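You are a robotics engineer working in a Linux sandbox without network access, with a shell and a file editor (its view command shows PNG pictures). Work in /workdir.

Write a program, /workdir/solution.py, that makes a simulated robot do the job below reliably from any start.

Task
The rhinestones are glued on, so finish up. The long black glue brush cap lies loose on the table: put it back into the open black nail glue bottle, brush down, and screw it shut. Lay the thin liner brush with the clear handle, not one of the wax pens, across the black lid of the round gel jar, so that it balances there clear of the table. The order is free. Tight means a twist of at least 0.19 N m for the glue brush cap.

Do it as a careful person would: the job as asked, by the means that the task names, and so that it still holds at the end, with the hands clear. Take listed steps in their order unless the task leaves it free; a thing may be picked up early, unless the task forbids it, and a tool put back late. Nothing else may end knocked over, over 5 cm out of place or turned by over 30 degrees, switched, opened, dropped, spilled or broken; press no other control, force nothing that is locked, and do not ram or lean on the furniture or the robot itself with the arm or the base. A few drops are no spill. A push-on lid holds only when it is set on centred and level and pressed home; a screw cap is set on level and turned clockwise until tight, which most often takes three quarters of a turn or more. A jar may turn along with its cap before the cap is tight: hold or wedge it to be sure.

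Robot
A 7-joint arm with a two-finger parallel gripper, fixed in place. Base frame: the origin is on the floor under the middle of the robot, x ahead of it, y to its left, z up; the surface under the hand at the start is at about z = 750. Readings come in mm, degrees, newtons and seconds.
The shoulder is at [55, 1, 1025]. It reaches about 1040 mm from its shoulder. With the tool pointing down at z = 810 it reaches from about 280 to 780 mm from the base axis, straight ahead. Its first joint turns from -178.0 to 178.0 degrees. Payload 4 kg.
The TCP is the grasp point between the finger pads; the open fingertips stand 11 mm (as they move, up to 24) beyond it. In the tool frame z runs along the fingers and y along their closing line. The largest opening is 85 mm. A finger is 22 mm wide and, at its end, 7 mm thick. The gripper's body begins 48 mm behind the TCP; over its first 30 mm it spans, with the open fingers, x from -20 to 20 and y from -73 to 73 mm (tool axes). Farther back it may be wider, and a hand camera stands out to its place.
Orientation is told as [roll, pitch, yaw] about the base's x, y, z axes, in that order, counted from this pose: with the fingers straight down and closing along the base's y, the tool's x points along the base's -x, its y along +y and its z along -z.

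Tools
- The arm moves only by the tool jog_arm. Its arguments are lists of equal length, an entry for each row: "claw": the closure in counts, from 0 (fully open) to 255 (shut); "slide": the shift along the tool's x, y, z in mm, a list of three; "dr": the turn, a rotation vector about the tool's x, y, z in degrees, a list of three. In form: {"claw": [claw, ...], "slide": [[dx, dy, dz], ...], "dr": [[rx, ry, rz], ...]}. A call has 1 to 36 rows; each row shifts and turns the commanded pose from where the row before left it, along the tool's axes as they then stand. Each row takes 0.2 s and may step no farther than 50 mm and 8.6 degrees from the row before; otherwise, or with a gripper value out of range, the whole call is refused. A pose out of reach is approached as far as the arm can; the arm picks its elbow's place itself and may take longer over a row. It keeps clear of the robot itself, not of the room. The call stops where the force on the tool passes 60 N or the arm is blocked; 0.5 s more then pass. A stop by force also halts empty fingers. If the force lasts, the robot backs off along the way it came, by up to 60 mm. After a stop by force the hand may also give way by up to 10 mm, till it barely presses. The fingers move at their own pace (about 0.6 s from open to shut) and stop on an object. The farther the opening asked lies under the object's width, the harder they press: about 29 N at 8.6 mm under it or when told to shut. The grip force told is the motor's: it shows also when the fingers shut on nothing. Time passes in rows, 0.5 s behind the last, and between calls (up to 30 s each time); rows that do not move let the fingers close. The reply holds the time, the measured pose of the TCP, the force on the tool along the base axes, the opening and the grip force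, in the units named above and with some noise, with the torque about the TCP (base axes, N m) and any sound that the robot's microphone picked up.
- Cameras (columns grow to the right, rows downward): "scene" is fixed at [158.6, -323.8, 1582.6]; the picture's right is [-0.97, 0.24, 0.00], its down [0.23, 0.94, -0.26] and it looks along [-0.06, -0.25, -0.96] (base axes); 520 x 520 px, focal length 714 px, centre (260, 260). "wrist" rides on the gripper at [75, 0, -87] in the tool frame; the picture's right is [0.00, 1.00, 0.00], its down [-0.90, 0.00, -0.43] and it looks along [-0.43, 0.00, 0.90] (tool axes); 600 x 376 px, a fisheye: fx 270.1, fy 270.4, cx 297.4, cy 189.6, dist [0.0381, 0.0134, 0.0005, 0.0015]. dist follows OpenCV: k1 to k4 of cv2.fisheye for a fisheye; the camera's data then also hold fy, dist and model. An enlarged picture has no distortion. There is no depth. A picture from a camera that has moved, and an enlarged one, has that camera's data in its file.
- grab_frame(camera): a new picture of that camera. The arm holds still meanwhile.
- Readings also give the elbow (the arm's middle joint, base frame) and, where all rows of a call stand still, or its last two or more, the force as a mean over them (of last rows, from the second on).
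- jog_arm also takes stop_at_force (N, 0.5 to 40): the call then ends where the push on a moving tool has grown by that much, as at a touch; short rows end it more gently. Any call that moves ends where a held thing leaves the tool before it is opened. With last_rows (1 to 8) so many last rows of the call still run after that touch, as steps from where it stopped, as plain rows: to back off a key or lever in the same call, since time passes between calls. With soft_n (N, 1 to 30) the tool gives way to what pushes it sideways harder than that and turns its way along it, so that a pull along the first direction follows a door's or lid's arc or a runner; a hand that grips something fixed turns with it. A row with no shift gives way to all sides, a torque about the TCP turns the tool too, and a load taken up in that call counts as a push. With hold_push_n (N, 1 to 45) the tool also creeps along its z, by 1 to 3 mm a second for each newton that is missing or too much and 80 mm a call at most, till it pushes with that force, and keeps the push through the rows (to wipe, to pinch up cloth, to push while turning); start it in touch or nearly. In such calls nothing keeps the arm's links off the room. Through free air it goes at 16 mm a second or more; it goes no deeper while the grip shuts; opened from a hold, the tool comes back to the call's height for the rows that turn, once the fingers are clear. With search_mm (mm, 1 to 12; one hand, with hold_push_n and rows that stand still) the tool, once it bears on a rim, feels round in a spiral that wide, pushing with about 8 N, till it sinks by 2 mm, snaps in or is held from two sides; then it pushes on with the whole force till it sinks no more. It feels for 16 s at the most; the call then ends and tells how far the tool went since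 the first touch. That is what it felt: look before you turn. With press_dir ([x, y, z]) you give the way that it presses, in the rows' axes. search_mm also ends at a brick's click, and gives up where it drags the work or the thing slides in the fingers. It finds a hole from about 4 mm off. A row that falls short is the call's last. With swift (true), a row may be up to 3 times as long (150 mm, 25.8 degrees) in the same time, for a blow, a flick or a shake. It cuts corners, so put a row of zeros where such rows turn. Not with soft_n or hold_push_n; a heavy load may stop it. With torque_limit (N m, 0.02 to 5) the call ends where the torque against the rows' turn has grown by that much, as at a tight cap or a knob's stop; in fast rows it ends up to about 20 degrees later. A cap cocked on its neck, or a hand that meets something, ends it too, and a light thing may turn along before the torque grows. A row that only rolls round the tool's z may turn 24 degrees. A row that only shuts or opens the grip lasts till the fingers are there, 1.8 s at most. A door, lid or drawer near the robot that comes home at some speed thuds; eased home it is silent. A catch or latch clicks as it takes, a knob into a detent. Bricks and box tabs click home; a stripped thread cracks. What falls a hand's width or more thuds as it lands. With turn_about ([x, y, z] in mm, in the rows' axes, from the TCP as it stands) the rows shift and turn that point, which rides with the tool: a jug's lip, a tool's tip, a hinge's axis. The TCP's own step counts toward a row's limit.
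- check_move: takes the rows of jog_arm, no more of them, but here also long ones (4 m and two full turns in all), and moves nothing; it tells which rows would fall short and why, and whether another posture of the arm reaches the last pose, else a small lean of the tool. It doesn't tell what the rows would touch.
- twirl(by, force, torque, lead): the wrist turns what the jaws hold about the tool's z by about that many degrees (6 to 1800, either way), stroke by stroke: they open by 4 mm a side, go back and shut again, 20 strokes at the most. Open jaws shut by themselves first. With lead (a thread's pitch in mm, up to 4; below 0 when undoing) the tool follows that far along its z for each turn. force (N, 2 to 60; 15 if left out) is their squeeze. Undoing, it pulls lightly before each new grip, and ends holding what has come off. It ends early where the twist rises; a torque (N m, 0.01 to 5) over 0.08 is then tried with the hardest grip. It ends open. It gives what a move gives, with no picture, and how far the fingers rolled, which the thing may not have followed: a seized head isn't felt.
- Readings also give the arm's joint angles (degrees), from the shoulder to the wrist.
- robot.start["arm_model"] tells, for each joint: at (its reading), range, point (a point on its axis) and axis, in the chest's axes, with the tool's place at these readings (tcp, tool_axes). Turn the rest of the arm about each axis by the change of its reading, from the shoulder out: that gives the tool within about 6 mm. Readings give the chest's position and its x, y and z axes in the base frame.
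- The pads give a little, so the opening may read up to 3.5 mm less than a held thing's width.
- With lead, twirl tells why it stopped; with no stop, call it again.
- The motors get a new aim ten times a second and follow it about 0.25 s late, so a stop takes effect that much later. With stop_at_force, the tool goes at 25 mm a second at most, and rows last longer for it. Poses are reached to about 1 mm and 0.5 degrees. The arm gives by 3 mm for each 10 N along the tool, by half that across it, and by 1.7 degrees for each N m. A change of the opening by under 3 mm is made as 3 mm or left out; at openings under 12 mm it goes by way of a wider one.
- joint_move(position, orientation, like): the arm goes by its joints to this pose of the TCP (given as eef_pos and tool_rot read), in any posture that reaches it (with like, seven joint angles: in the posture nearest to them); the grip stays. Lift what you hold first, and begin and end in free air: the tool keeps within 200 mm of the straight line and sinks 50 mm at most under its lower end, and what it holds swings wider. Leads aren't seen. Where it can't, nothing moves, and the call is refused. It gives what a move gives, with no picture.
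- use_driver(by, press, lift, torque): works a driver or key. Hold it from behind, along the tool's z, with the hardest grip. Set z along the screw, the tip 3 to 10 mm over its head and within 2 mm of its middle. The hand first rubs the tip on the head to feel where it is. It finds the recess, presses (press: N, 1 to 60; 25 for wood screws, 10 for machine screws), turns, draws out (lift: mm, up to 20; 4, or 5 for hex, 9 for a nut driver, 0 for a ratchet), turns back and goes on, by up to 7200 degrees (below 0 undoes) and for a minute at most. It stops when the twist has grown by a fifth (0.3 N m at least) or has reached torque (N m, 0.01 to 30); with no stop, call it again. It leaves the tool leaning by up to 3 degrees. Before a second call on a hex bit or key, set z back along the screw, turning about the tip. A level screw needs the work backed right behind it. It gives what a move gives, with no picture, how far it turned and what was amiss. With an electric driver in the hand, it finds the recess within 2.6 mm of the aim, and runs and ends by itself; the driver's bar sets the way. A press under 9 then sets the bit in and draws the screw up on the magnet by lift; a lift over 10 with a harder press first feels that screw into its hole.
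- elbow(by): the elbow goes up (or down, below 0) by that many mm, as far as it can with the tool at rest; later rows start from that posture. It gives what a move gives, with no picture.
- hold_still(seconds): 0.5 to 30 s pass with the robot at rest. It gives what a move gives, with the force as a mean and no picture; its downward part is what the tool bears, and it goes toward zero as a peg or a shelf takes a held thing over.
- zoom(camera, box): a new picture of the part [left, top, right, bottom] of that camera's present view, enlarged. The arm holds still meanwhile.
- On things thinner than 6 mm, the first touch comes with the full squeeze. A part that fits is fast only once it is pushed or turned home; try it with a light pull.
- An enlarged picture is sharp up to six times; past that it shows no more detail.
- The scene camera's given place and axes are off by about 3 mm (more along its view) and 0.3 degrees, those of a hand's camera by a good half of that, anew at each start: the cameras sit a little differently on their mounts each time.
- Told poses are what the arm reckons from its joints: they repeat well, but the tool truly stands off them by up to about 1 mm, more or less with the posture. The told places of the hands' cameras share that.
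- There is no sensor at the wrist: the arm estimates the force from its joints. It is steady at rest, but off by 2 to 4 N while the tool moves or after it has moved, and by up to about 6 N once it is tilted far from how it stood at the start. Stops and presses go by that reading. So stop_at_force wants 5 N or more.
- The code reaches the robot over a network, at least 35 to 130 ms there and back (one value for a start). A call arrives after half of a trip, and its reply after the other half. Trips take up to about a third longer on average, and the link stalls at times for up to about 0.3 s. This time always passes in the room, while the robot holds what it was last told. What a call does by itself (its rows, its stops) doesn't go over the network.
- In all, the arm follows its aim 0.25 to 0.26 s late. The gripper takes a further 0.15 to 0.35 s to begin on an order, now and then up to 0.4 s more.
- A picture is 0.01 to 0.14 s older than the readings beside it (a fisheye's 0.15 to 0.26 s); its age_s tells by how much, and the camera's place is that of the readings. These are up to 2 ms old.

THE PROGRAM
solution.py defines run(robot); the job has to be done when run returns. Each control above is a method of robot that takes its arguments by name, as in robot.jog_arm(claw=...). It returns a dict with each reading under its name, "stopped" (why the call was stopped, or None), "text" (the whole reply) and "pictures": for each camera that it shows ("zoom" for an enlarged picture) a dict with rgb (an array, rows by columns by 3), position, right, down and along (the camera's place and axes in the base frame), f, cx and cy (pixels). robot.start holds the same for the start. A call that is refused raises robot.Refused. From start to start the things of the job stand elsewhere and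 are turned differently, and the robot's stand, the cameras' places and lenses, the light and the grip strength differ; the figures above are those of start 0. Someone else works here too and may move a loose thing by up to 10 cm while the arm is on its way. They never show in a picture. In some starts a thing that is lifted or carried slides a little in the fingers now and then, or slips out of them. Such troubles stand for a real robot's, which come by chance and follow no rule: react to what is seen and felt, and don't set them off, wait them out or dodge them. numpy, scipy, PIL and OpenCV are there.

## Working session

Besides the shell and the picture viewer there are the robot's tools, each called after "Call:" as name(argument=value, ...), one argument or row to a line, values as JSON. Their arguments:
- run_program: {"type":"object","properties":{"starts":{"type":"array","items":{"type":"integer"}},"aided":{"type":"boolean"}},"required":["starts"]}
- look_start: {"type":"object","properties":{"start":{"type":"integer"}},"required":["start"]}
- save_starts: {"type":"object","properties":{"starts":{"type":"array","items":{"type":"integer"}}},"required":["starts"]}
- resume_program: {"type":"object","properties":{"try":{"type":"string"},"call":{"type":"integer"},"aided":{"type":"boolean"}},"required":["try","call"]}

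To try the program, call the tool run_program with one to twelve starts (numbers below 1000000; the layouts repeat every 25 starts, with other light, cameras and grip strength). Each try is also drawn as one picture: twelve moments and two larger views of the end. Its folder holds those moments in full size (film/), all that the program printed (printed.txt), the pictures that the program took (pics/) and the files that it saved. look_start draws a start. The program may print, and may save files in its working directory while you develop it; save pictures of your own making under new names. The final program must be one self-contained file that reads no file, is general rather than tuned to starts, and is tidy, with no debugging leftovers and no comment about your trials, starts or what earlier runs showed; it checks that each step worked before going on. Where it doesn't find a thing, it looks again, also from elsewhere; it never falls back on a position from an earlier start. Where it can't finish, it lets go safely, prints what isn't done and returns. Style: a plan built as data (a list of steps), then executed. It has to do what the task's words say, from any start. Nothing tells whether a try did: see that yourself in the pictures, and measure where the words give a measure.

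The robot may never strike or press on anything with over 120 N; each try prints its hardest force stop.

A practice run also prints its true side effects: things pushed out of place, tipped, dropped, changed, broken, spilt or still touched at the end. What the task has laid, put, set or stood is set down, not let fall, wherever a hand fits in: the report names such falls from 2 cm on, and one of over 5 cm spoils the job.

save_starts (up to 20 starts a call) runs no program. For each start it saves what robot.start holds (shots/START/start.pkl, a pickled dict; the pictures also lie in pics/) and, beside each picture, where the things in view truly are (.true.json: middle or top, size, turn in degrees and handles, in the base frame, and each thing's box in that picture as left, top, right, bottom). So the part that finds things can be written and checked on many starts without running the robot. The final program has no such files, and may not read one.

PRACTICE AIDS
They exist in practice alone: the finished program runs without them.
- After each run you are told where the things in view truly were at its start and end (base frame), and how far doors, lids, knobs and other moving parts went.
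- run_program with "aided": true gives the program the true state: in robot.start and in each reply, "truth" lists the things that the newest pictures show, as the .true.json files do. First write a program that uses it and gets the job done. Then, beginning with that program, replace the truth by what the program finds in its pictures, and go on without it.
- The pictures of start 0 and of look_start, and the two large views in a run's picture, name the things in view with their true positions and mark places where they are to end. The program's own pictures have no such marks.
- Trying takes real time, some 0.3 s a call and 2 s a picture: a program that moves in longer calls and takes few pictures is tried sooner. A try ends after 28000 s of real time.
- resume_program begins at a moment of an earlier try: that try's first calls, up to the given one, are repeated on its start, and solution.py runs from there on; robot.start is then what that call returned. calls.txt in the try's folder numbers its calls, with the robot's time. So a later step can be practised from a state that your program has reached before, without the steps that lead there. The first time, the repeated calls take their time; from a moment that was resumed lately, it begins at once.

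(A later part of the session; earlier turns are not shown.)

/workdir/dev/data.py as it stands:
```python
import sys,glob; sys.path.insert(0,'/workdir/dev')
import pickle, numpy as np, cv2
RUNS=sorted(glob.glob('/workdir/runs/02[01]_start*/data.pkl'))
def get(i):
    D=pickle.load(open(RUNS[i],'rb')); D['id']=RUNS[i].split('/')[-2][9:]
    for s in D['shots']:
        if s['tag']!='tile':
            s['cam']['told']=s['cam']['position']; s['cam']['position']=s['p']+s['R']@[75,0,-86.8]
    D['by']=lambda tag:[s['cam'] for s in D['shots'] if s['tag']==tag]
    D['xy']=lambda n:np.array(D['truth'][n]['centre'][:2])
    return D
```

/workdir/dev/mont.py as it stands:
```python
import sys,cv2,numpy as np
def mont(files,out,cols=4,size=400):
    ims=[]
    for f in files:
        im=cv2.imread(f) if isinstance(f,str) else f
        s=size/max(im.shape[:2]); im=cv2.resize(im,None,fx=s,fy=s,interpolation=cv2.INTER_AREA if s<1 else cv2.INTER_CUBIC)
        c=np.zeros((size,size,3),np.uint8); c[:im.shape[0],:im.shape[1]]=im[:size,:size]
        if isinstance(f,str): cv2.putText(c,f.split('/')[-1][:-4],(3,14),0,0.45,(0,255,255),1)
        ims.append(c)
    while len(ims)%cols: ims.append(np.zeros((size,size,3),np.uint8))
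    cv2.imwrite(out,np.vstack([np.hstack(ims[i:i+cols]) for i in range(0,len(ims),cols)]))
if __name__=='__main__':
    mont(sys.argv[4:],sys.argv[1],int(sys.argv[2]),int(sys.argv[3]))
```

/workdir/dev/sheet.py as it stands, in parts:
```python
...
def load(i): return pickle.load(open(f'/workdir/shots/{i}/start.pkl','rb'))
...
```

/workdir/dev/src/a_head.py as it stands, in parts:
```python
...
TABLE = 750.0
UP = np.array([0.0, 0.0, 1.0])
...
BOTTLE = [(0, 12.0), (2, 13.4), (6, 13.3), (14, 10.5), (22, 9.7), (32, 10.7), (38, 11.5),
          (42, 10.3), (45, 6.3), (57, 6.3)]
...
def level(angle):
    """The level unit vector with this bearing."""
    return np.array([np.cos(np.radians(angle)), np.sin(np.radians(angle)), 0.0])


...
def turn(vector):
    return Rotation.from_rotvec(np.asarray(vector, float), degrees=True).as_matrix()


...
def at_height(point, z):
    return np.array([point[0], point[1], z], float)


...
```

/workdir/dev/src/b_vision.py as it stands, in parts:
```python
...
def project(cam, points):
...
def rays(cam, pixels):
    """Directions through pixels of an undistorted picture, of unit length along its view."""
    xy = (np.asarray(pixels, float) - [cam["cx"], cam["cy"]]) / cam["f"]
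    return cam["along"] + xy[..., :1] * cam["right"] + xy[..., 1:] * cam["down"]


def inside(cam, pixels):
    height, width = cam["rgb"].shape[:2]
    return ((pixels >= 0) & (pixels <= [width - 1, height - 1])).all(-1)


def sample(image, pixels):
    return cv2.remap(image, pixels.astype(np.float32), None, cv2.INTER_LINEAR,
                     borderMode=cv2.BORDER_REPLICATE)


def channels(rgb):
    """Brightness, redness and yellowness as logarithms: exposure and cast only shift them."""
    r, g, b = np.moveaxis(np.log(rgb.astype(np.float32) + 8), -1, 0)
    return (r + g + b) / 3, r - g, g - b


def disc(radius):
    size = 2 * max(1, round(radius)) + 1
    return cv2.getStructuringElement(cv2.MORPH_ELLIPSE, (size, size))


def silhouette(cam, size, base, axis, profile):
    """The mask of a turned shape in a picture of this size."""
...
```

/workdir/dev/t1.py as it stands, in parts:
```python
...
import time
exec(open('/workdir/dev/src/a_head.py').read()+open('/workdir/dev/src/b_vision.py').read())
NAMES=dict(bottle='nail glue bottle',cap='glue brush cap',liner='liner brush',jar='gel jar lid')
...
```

```bash
cd /workdir; cat > dev/src/c_fit.py <<'E'
def outline(cam, base, axis, profile, behind=None):
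    """Pixels along a shape's outline, their outward normals and their points in space."""
    mask = silhouette(cam, cam["rgb"].shape, base, axis, profile)
    contours = cv2.findContours(mask, cv2.RETR_EXTERNAL, cv2.CHAIN_APPROX_NONE)[0]
    pixels = np.vstack([np.zeros((0, 2), int)] + [c[::3, 0] for c in contours])
    pixels = pixels[inside(cam, pixels - 4) & inside(cam, pixels + 4)]
    if behind:
        cover = cv2.dilate(silhouette(cam, mask.shape, base, axis, behind), disc(4))
        pixels = pixels[cover[pixels[:, 1], pixels[:, 0]] == 0]
    slopes = np.gradient(cv2.GaussianBlur(mask.astype(np.float32), (0, 0), 2.5))
    normals = -np.stack([s[pixels[:, 1], pixels[:, 0]] for s in slopes[::-1]], -1)
    normals /= np.linalg.norm(normals, axis=1, keepdims=True) + 1e-9
    heights = np.linspace(profile[0][0], profile[-1][0], 40)
    centres = base + heights[:, None] * axis - cam["position"]
    ray = rays(cam, pixels)
    depth = (centres @ axis) / (ray @ axis)[:, None]
    miss = (np.linalg.norm(depth[..., None] * ray[:, None] - centres, axis=-1)
            - np.interp(heights, *zip(*profile)))
    depth = depth[np.arange(len(ray)), miss.argmin(1)]
    return pixels.astype(float), normals, cam["position"] + depth[:, None] * ray


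def fit_outline(cams, parts, base, axis, shifts, tilts=(), reach=(3, 2, 1, 0.6, 0.4, 0.4)):
    """Move a shape until its outline lies on the edges in the pictures.

    parts lists (profile, +1 if darker than its surroundings else -1, profile that may hide it).
    The shape may shift along shifts and tilt about tilts. Also returns the share of the
    outline that found an edge.
    """
    lights = [cv2.GaussianBlur(np.sqrt(cam["rgb"].mean(-1, dtype=np.float32)), (0, 0), 1.2)
              for cam in cams]
    share = 0.0
    for width in reach:
        rows, gaps, weights = [], [], []
        for cam, light in zip(cams, lights):
            scale = cam["f"] / np.linalg.norm(base - cam["position"])
            steps = np.arange(-np.ceil(width * scale) - 1, np.ceil(width * scale) + 1.1, 0.25)
            for profile, sign, behind in parts:
                pixels, normals, points = outline(cam, base, axis, profile, behind)
                if not len(pixels):
                    continue
                lines = sample(light, pixels[:, None] + steps[:, None] * normals[:, None])
                rise = sign * (lines[:, 8:] - lines[:, :-8]) / 2
                gaps.append(steps[4:-4][rise.argmax(1)] / scale)
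                weights.append(np.clip(rise.max(1) / 0.3 - 0.3, 0, 1))
                moves = list(shifts) + [np.cross(t, points - base) / 50 for t in tilts]
                rows.append(np.stack([((project(cam, points + m) - pixels) * normals).sum(1)
                                      for m in moves], -1) / scale)
        if not rows:
            break
        rows, gaps, weights = np.vstack(rows), np.concatenate(gaps), np.concatenate(weights)
        move = np.zeros(rows.shape[1])
        for tolerance in width * np.geomspace(1, 0.25, 8):
            w = weights / (1 + ((gaps - rows @ move) / tolerance) ** 2) ** 2
            move = np.linalg.solve(rows.T * w @ rows + 0.02 * np.eye(len(move)), rows.T * w @ gaps)
        share = np.mean((np.abs(gaps - rows @ move) < 0.25) & (weights > 0.3))
        base = base + move[:len(shifts)] @ np.array(shifts)
        for amount, tilt in zip(move[len(shifts):], tilts):
            axis = turn(tilt * np.degrees(amount / 50)) @ axis
    return base, axis, share


E
cat > dev/vis.py <<'E'
from data import *
import time, json
from mont import mont
exec(''.join(open('/workdir/dev/src/'+f).read() for f in('a_head.py','b_vision.py','c_fit.py')))
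def pic(f):
    c={k:np.array(v) if isinstance(v,list) else v for k,v in json.load(open(f+'.json')).items()}; c['rgb']=cv2.imread(f+'.png')[...,::-1].copy(); return c
def draw(cam,items,gain=1.6):
    im=cv2.convertScaleAbs(cam['rgb'][...,::-1].copy(),alpha=gain)
    for base,axis,prof in items:
        for u,v in outline(cam,base,axis,prof)[0].astype(int): im[v,u]=(0,255,0)
    return im
E
cat > dev/t2.py <<'E'
from vis import *
X,Y=level(0),level(90)
ims=[]
c=pic('runs/008_start0/pics/015_zoom')
b,a,s=fit_outline([c],[(BOTTLE,1,None)],np.array([237,-559,750.]),UP,[X,Y]); print(b,s)
im=draw(c,[(b,a,BOTTLE)]); ims.append(im[280:580,150:450])
c=pic('runs/009_start0/pics/038_zoom')
b,a,s=fit_outline([c],[(BOTTLE,1,None)],np.array([237,-559,750.]),UP,[X,Y]); print(b,s)
im=draw(c,[(b,a,BOTTLE)]); ims.append(im[280:580,180:480])
for i in(0,2):
    D=get(i)
    for c in D['by']('bottle'):
        b,a,s=fit_outline([c],[(BOTTLE,1,None)],np.r_[D['xy']('nail glue bottle'),750],UP,[X,Y]); print(b-np.r_[D['xy']('nail glue bottle'),750],s)
        u,v=project(c,b+30*UP).astype(int); ims.append(draw(c,[(b,a,BOTTLE)])[v-160:v+160,u-160:u+160])
mont(ims,'dev/m.png',3,600)
E
python3 dev/t2.py
```

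```text
[ 237.47722575 -558.99776321  750.        ] 0.6142131979695431
[ 234.35963464 -561.6953734   750.        ] 0.4784688995215311
[-0.46030926 -0.39565192  0.        ] 0.43577981651376146
[0.78868786 0.38264055 0.        ] 0.44495412844036697
[-1.51686842  1.89129974  0.        ] 0.5636363636363636
[ 0.10460711 -1.43756639  0.        ] 0.47706422018348627
```

View /workdir/dev/m.png

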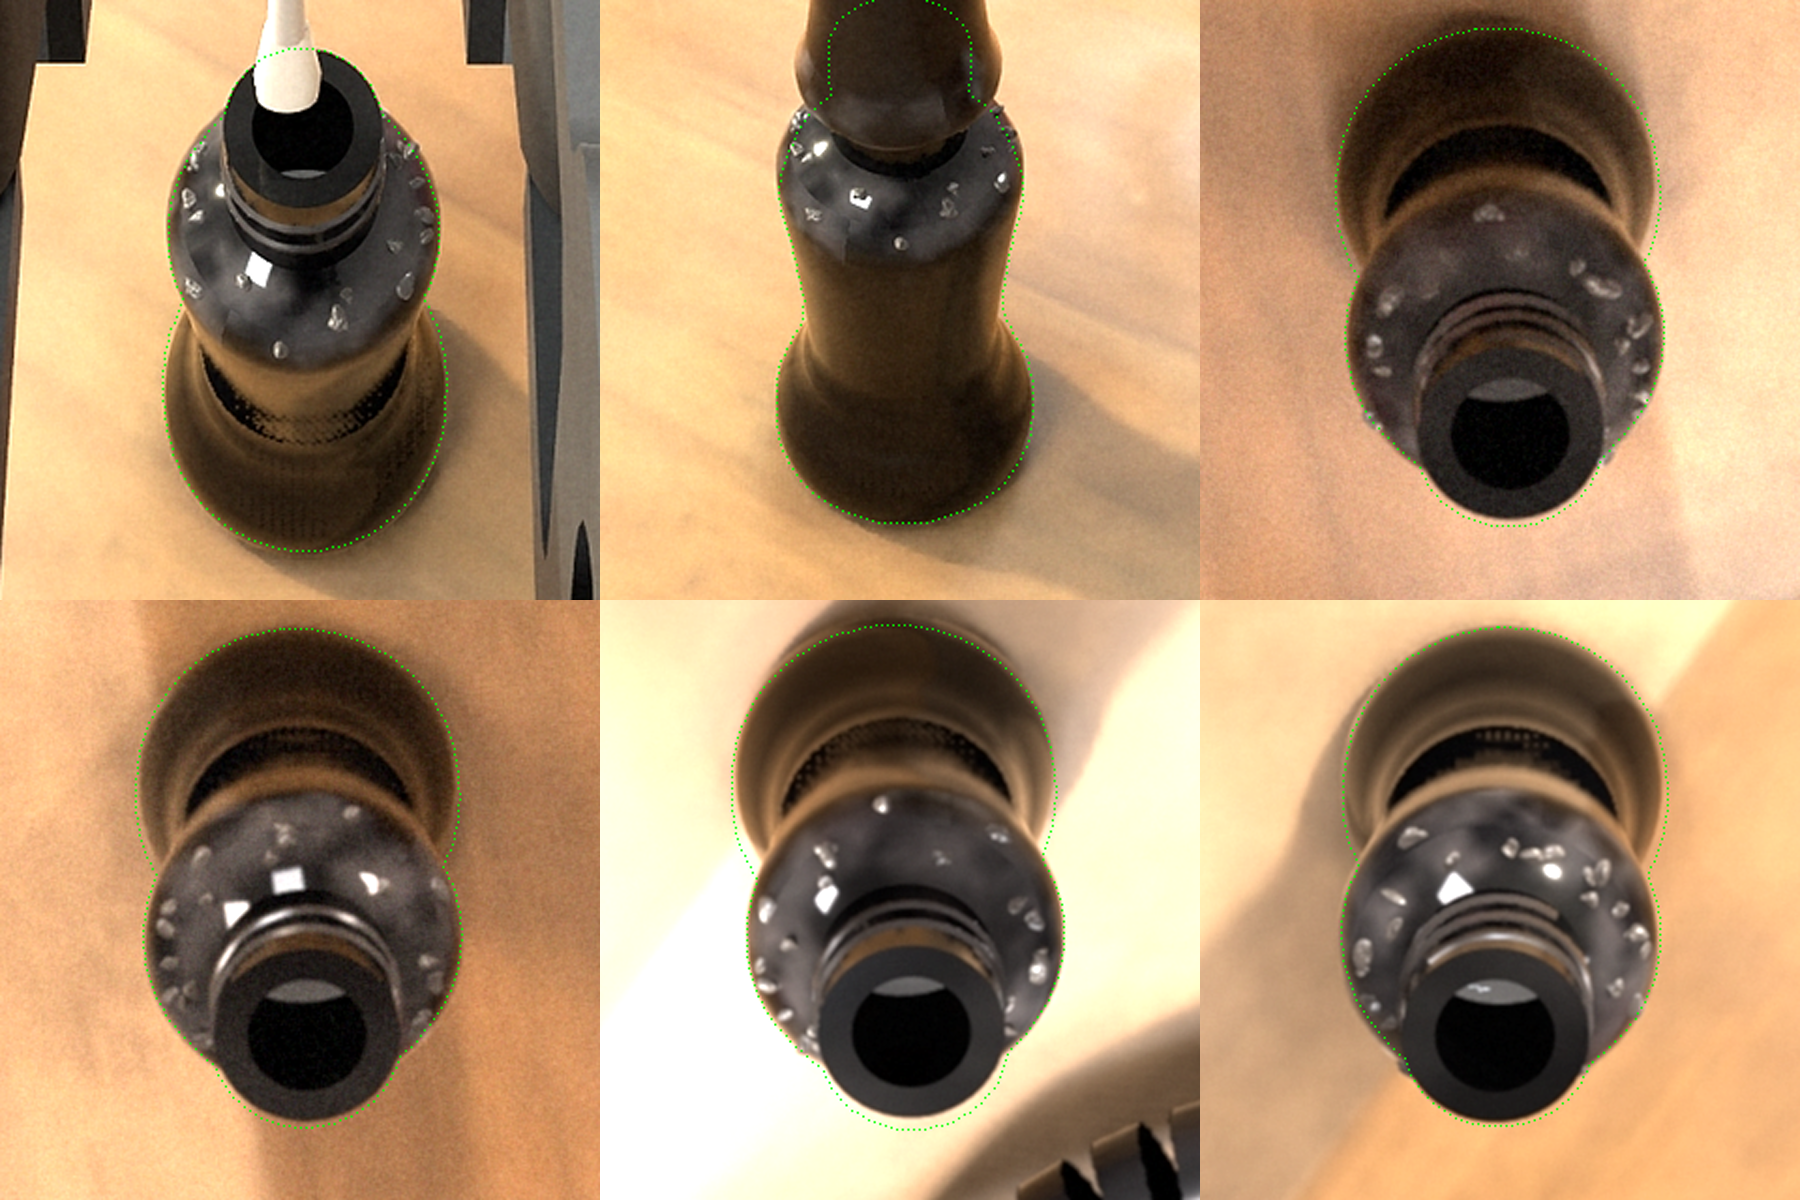

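```bash
cd /workdir; cat > dev/t3.py <<'E'
from vis import *
X,Y=level(0),level(90)
views=[]
for i in range(len(RUNS)):
    D=get(i)
    for c in D['by']('bottle'): views.append([c,np.r_[D['xy']('nail glue bottle'),750.],1,i,None])
views.append([pic('runs/008_start0/pics/015_zoom'),np.array([237.5,-559,750.]),4,12,None])
views.append([pic('runs/009_start0/pics/038_zoom'),np.array([234.4,-561.7,750.]),4,12,44])
H=np.array([0,2,6,10,15,22,31,37,40,43,45.5,46,57.]); Rr=np.interp(H,*zip(*BOTTLE))
for it in range(6):
    prof=list(zip(H,Rr)); A=[];B=[];W=[]; n=len(H)+1+2*len(views)+13
    for k,v in enumerate(views):
        c,b,wt,sid,top=v
        if it==0: v[1]=b=fit_outline([c],[(prof,1,None)],b,UP,[X,Y])[0]
        light=cv2.GaussianBlur(np.sqrt(c['rgb'].mean(-1,dtype=np.float32)),(0,0),1.2)
        sc=c['f']/np.linalg.norm(b+30*UP-c['position']); w=0.9 if it<3 else 0.5
        steps=np.arange(-np.ceil(w*sc)-1,np.ceil(w*sc)+1.1,.25)
        px,nr,P=outline(c,b,UP,prof)
        if top: m=(P-b)[:,2]<top; px,nr,P=px[m],nr[m],P[m]
        L=sample(light,px[:,None]+steps[:,None]*nr[:,None]); rise=(L[:,8:]-L[:,:-8])/2
        gap=steps[4:-4][rise.argmax(1)]/sc; ww=np.clip(rise.max(1)/.3-.3,0,1)*wt/(1+(gap/(w*.5))**2)**2
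        J=lambda m:((project(c,P+m)-px)*nr).sum(1)/sc
        rad=P-b; h=rad[:,2].copy(); rad[:,2]=0; rad/=np.linalg.norm(rad,axis=1)[:,None]
        a=np.zeros((len(px),n)); jr=J(rad)
        for j in range(len(H)): a[:,j]=jr*np.interp(h,H,np.eye(len(H))[j])
        a[:,len(H)]=J(UP)*(h>H[-1]-1)
        a[:,len(H)+1+2*k]=J(X); a[:,len(H)+2+2*k]=J(Y); a[:,n-13+sid]=J(UP)
        A.append(a);B.append(gap);W.append(ww)
    A=np.vstack(A);B=np.concatenate(B);W=np.concatenate(W)
    reg=np.r_[np.full(len(H),20.),20,np.full(2*len(views),.01),np.full(13,.05)]
    z=np.array([next(v[1][2]-750 for v in views if v[3]==s) for s in range(13)])
    N=A.T*W@A+np.diag(reg); r=A.T*W@B; r[-13:]-=.05*z
    N[-13:,-13:]+=5; r[-13:]-=5*z.sum()
    x=np.linalg.solve(N,r); Rr+=x[:len(H)]; H[-1]+=x[len(H)]
    for k,v in enumerate(views): v[1]=v[1]+[x[len(H)+1+2*k],x[len(H)+2+2*k],x[n-13+v[3]]]
    print(it,np.sqrt((W*B*B).sum()/W.sum()),np.round(z,1))
print([(round(float(h),1),round(float(r),2)) for h,r in zip(H,Rr)])
for i in range(12):
    D=get(i); t=np.r_[D['xy']('nail glue bottle'),750]; print(np.round((views[2*i][1]+views[2*i+1][1])/2-t,1),np.round(views[2*i][1]-views[2*i+1][1],1))
ims=[]
for v in views[-2:]+views[0:8:2]:
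    u,w=project(v[0],v[1]+30*UP).astype(int); ims.append(draw(v[0],[(v[1],UP,prof)])[w-160:w+160,u-160:u+160])
mont(ims,'dev/m.png',3,500)
E
python3 dev/t3.py
```

```text
0 0.21811255609700814 [0. 0. 0. 0. 0. 0. 0. 0. 0. 0. 0. 0. 0.]
1 0.16696358554285845 [-0.3  0.5  0.2 -0.6 -0.9  0.1 -0.   0.8 -1.1 -0.7  0.4  0.   1.6]
2 0.13205676851481238 [-0.3  0.9  0.2 -1.  -1.6  0.3  0.   1.2 -1.6 -1.5  0.8 -0.2  2.8]
3 0.09403121475860977 [-0.2  0.9  0.2 -1.  -1.9  0.3  0.   1.1 -1.8 -1.7  1.  -0.1  3.1]
4 0.09252204736512006 [-0.3  0.9  0.3 -1.  -2.   0.3  0.1  1.1 -1.8 -1.7  1.  -0.1  3.3]
5 0.09050765400050734 [-0.3  0.9  0.3 -1.1 -2.   0.3  0.1  1.  -1.9 -1.8  1.  -0.1  3.3]
[(0.0, 12.15), (2.0, 12.95), (6.0, 12.78), (10.0, 11.51), (15.0, 10.04), (22.0, 9.43), (31.0, 10.29), (37.0, 11.09), (40.0, 11.31), (43.0, 8.92), (45.5, 6.3), (46.0, 6.3), (57.0, 6.2)]
[ 0.2 -0.  -0.3] [-1.8 -1.1  0. ]
[ 0.1 -0.4  1. ] [-2.8 -1.3  0. ]
[-0.9  0.1  0.4] [-2.6  2.4  0. ]
[ 0.8  0.2 -1.1] [-1.3 -0.1  0. ]
[ 0.6  0.2 -2. ] [-0.3 -1.   0. ]
[-0.  -0.4  0.3] [2.9 0.5 0. ]
[0.2 0.2 0.1] [5.7 2.1 0. ]
[0.4 1.4 1. ] [-0.4 -2.1  0. ]
[-0.3  0.1 -1.8] [ 0.3 -0.2  0. ]
[ 0.  -0.  -1.8] [4.  0.3 0. ]
[0.1 0.2 1. ] [-1.8 -0.4  0. ]
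[ 0.2 -0.2 -0.1] [-4.7  0.1  0. ]
```

View /workdir/dev/m.png

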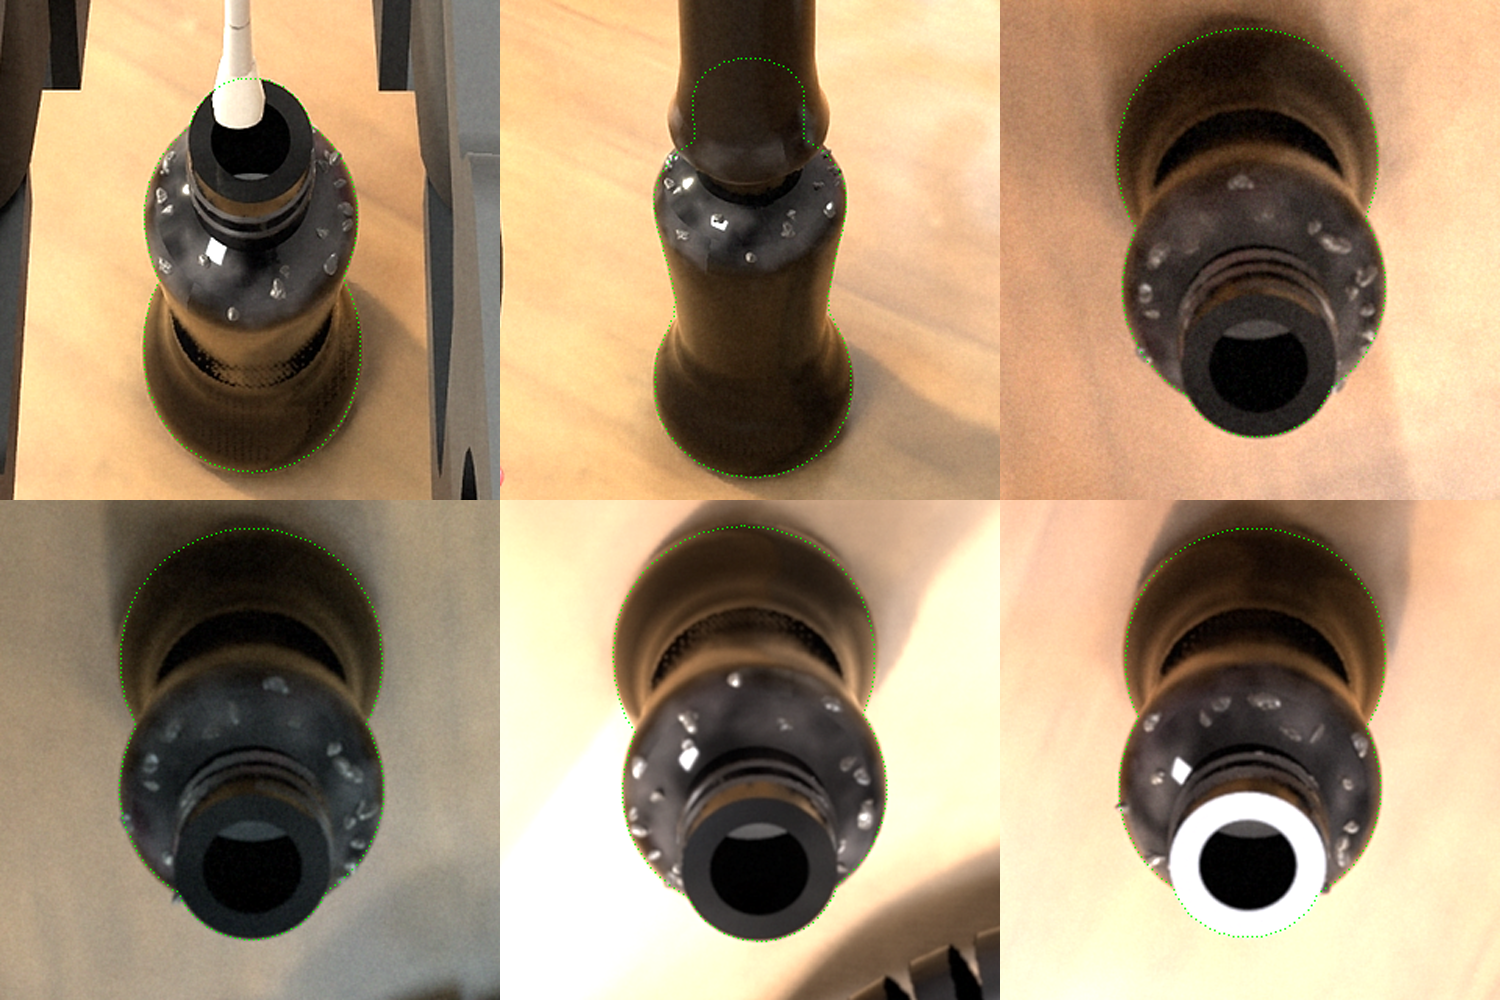

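```bash
cd /workdir; python3 - <<'E'
import re
p='dev/src/a_head.py'; s=open(p).read()
s=re.sub(r'BOTTLE = \[.*?\]\n','''BOTTLE = [(0, 12.15), (2, 12.95), (6, 12.8), (10, 11.5), (15, 10.05), (22, 9.45), (31, 10.3),
          (37, 11.1), (40, 11.3), (43, 8.9), (45.5, 6.3), (57, 6.2)]
''',s,flags=re.S,count=1)
open(p,'w').write(s)
E
cat > dev/src/d_room.py <<'E'
# ---------------------------------------------------------------- room to move

def bare_wood(cam):
    """The mask of the bench's bare top: the yellowest wide surface in the picture."""
    light, _, yellow = channels(cv2.GaussianBlur(cam["rgb"], (0, 0), 0.8))
    wood = yellow > np.percentile(yellow[light > np.log(70)], 85) - 0.22
    wood &= light > np.median(light[wood]) - 0.7
    return cv2.erode(wood.astype(np.float32), np.ones((2, 2)))


class Room:
    """What stands on the bench: all space through which no picture shows bare wood."""

    CELL = 3.0

    def __init__(self, cams, centre, half=480):
        steps = np.arange(-half, half, self.CELL)
        cells = np.stack(np.meshgrid(steps, steps, [0], indexing="ij"), -1)[:, :, 0]
        cells += at_height(centre, TABLE)
        woods = [bare_wood(cam) for cam in cams]
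        solid = np.ones(cells.shape[:2], bool)
        layers = []
        for height in np.arange(3, 106, 6):
            for cam, wood in zip(cams, woods):
                pixels = project(cam, cells + height * UP)
                solid &= ~(inside(cam, pixels) & (sample(wood, pixels) > 0.5))
            if not layers:
                bare = ndimage.binary_opening(~solid, iterations=4)
                self.edge = cv2.convexHull(cells[bare][:, :2].astype(np.float32))
                bench = np.zeros(solid.shape, np.uint8)
                cv2.fillConvexPoly(bench, cv2.convexHull(np.int32(np.argwhere(bare)[:, ::-1])), 1)
                solid &= ndimage.binary_erosion(bench, iterations=2)
            layers.append(ndimage.binary_opening(solid, np.ones((2, 2))))
        block = np.stack(layers, -1)
        i, j, k = np.nonzero(block & ~ndimage.binary_erosion(block))
        self.points = cells[i, j] + (3 + 6 * k)[:, None] * UP

    def inland(self, point):
        """How far a point is from the bench's edge; below zero beyond it."""
        return cv2.pointPolygonTest(self.edge, (float(point[0]), float(point[1])), True)


E
cat > dev/t4.py <<'E'
from vis import *
exec(open('/workdir/dev/src/d_room.py').read())
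ims=[]
for i in (0,1,3,5,7,9):
    D=get(i); c=(D['xy']('gel jar lid')+D['xy']('glue brush cap'))/2
    t0=time.time(); r=Room(D['by']('wide'),c); print(len(r.points),time.time()-t0)
    H=np.zeros((320,320)); ij=np.round((r.points[:,:2]-c+480)/3).astype(int); np.maximum.at(H,(319-ij[:,1],ij[:,0]),r.points[:,2]-750)
    im=cv2.applyColorMap((H*2.4).astype(np.uint8),cv2.COLORMAP_JET); e=np.round((r.edge[:,0]-c+480)/3).astype(np.int32); e[:,1]=319-e[:,1]; cv2.polylines(im,[e],True,(255,255,255))
    w=D['by']('wide')[2]; o=w['rgb'][...,::-1].copy(); o[bare_wood(w)>0]//=3
    ims+=[cv2.resize(im,None,fx=2,fy=2,interpolation=0)]
    if i in(1,5): ims.append(o)
mont(ims,'dev/m.png',4,480)
E
python3 dev/t4.py
```

```text
44400 0.3518214225769043
38812 0.3296082019805908
44939 0.34523439407348633
39740 0.3531177043914795
50038 0.3652918338775635
47072 0.38483238220214844
```

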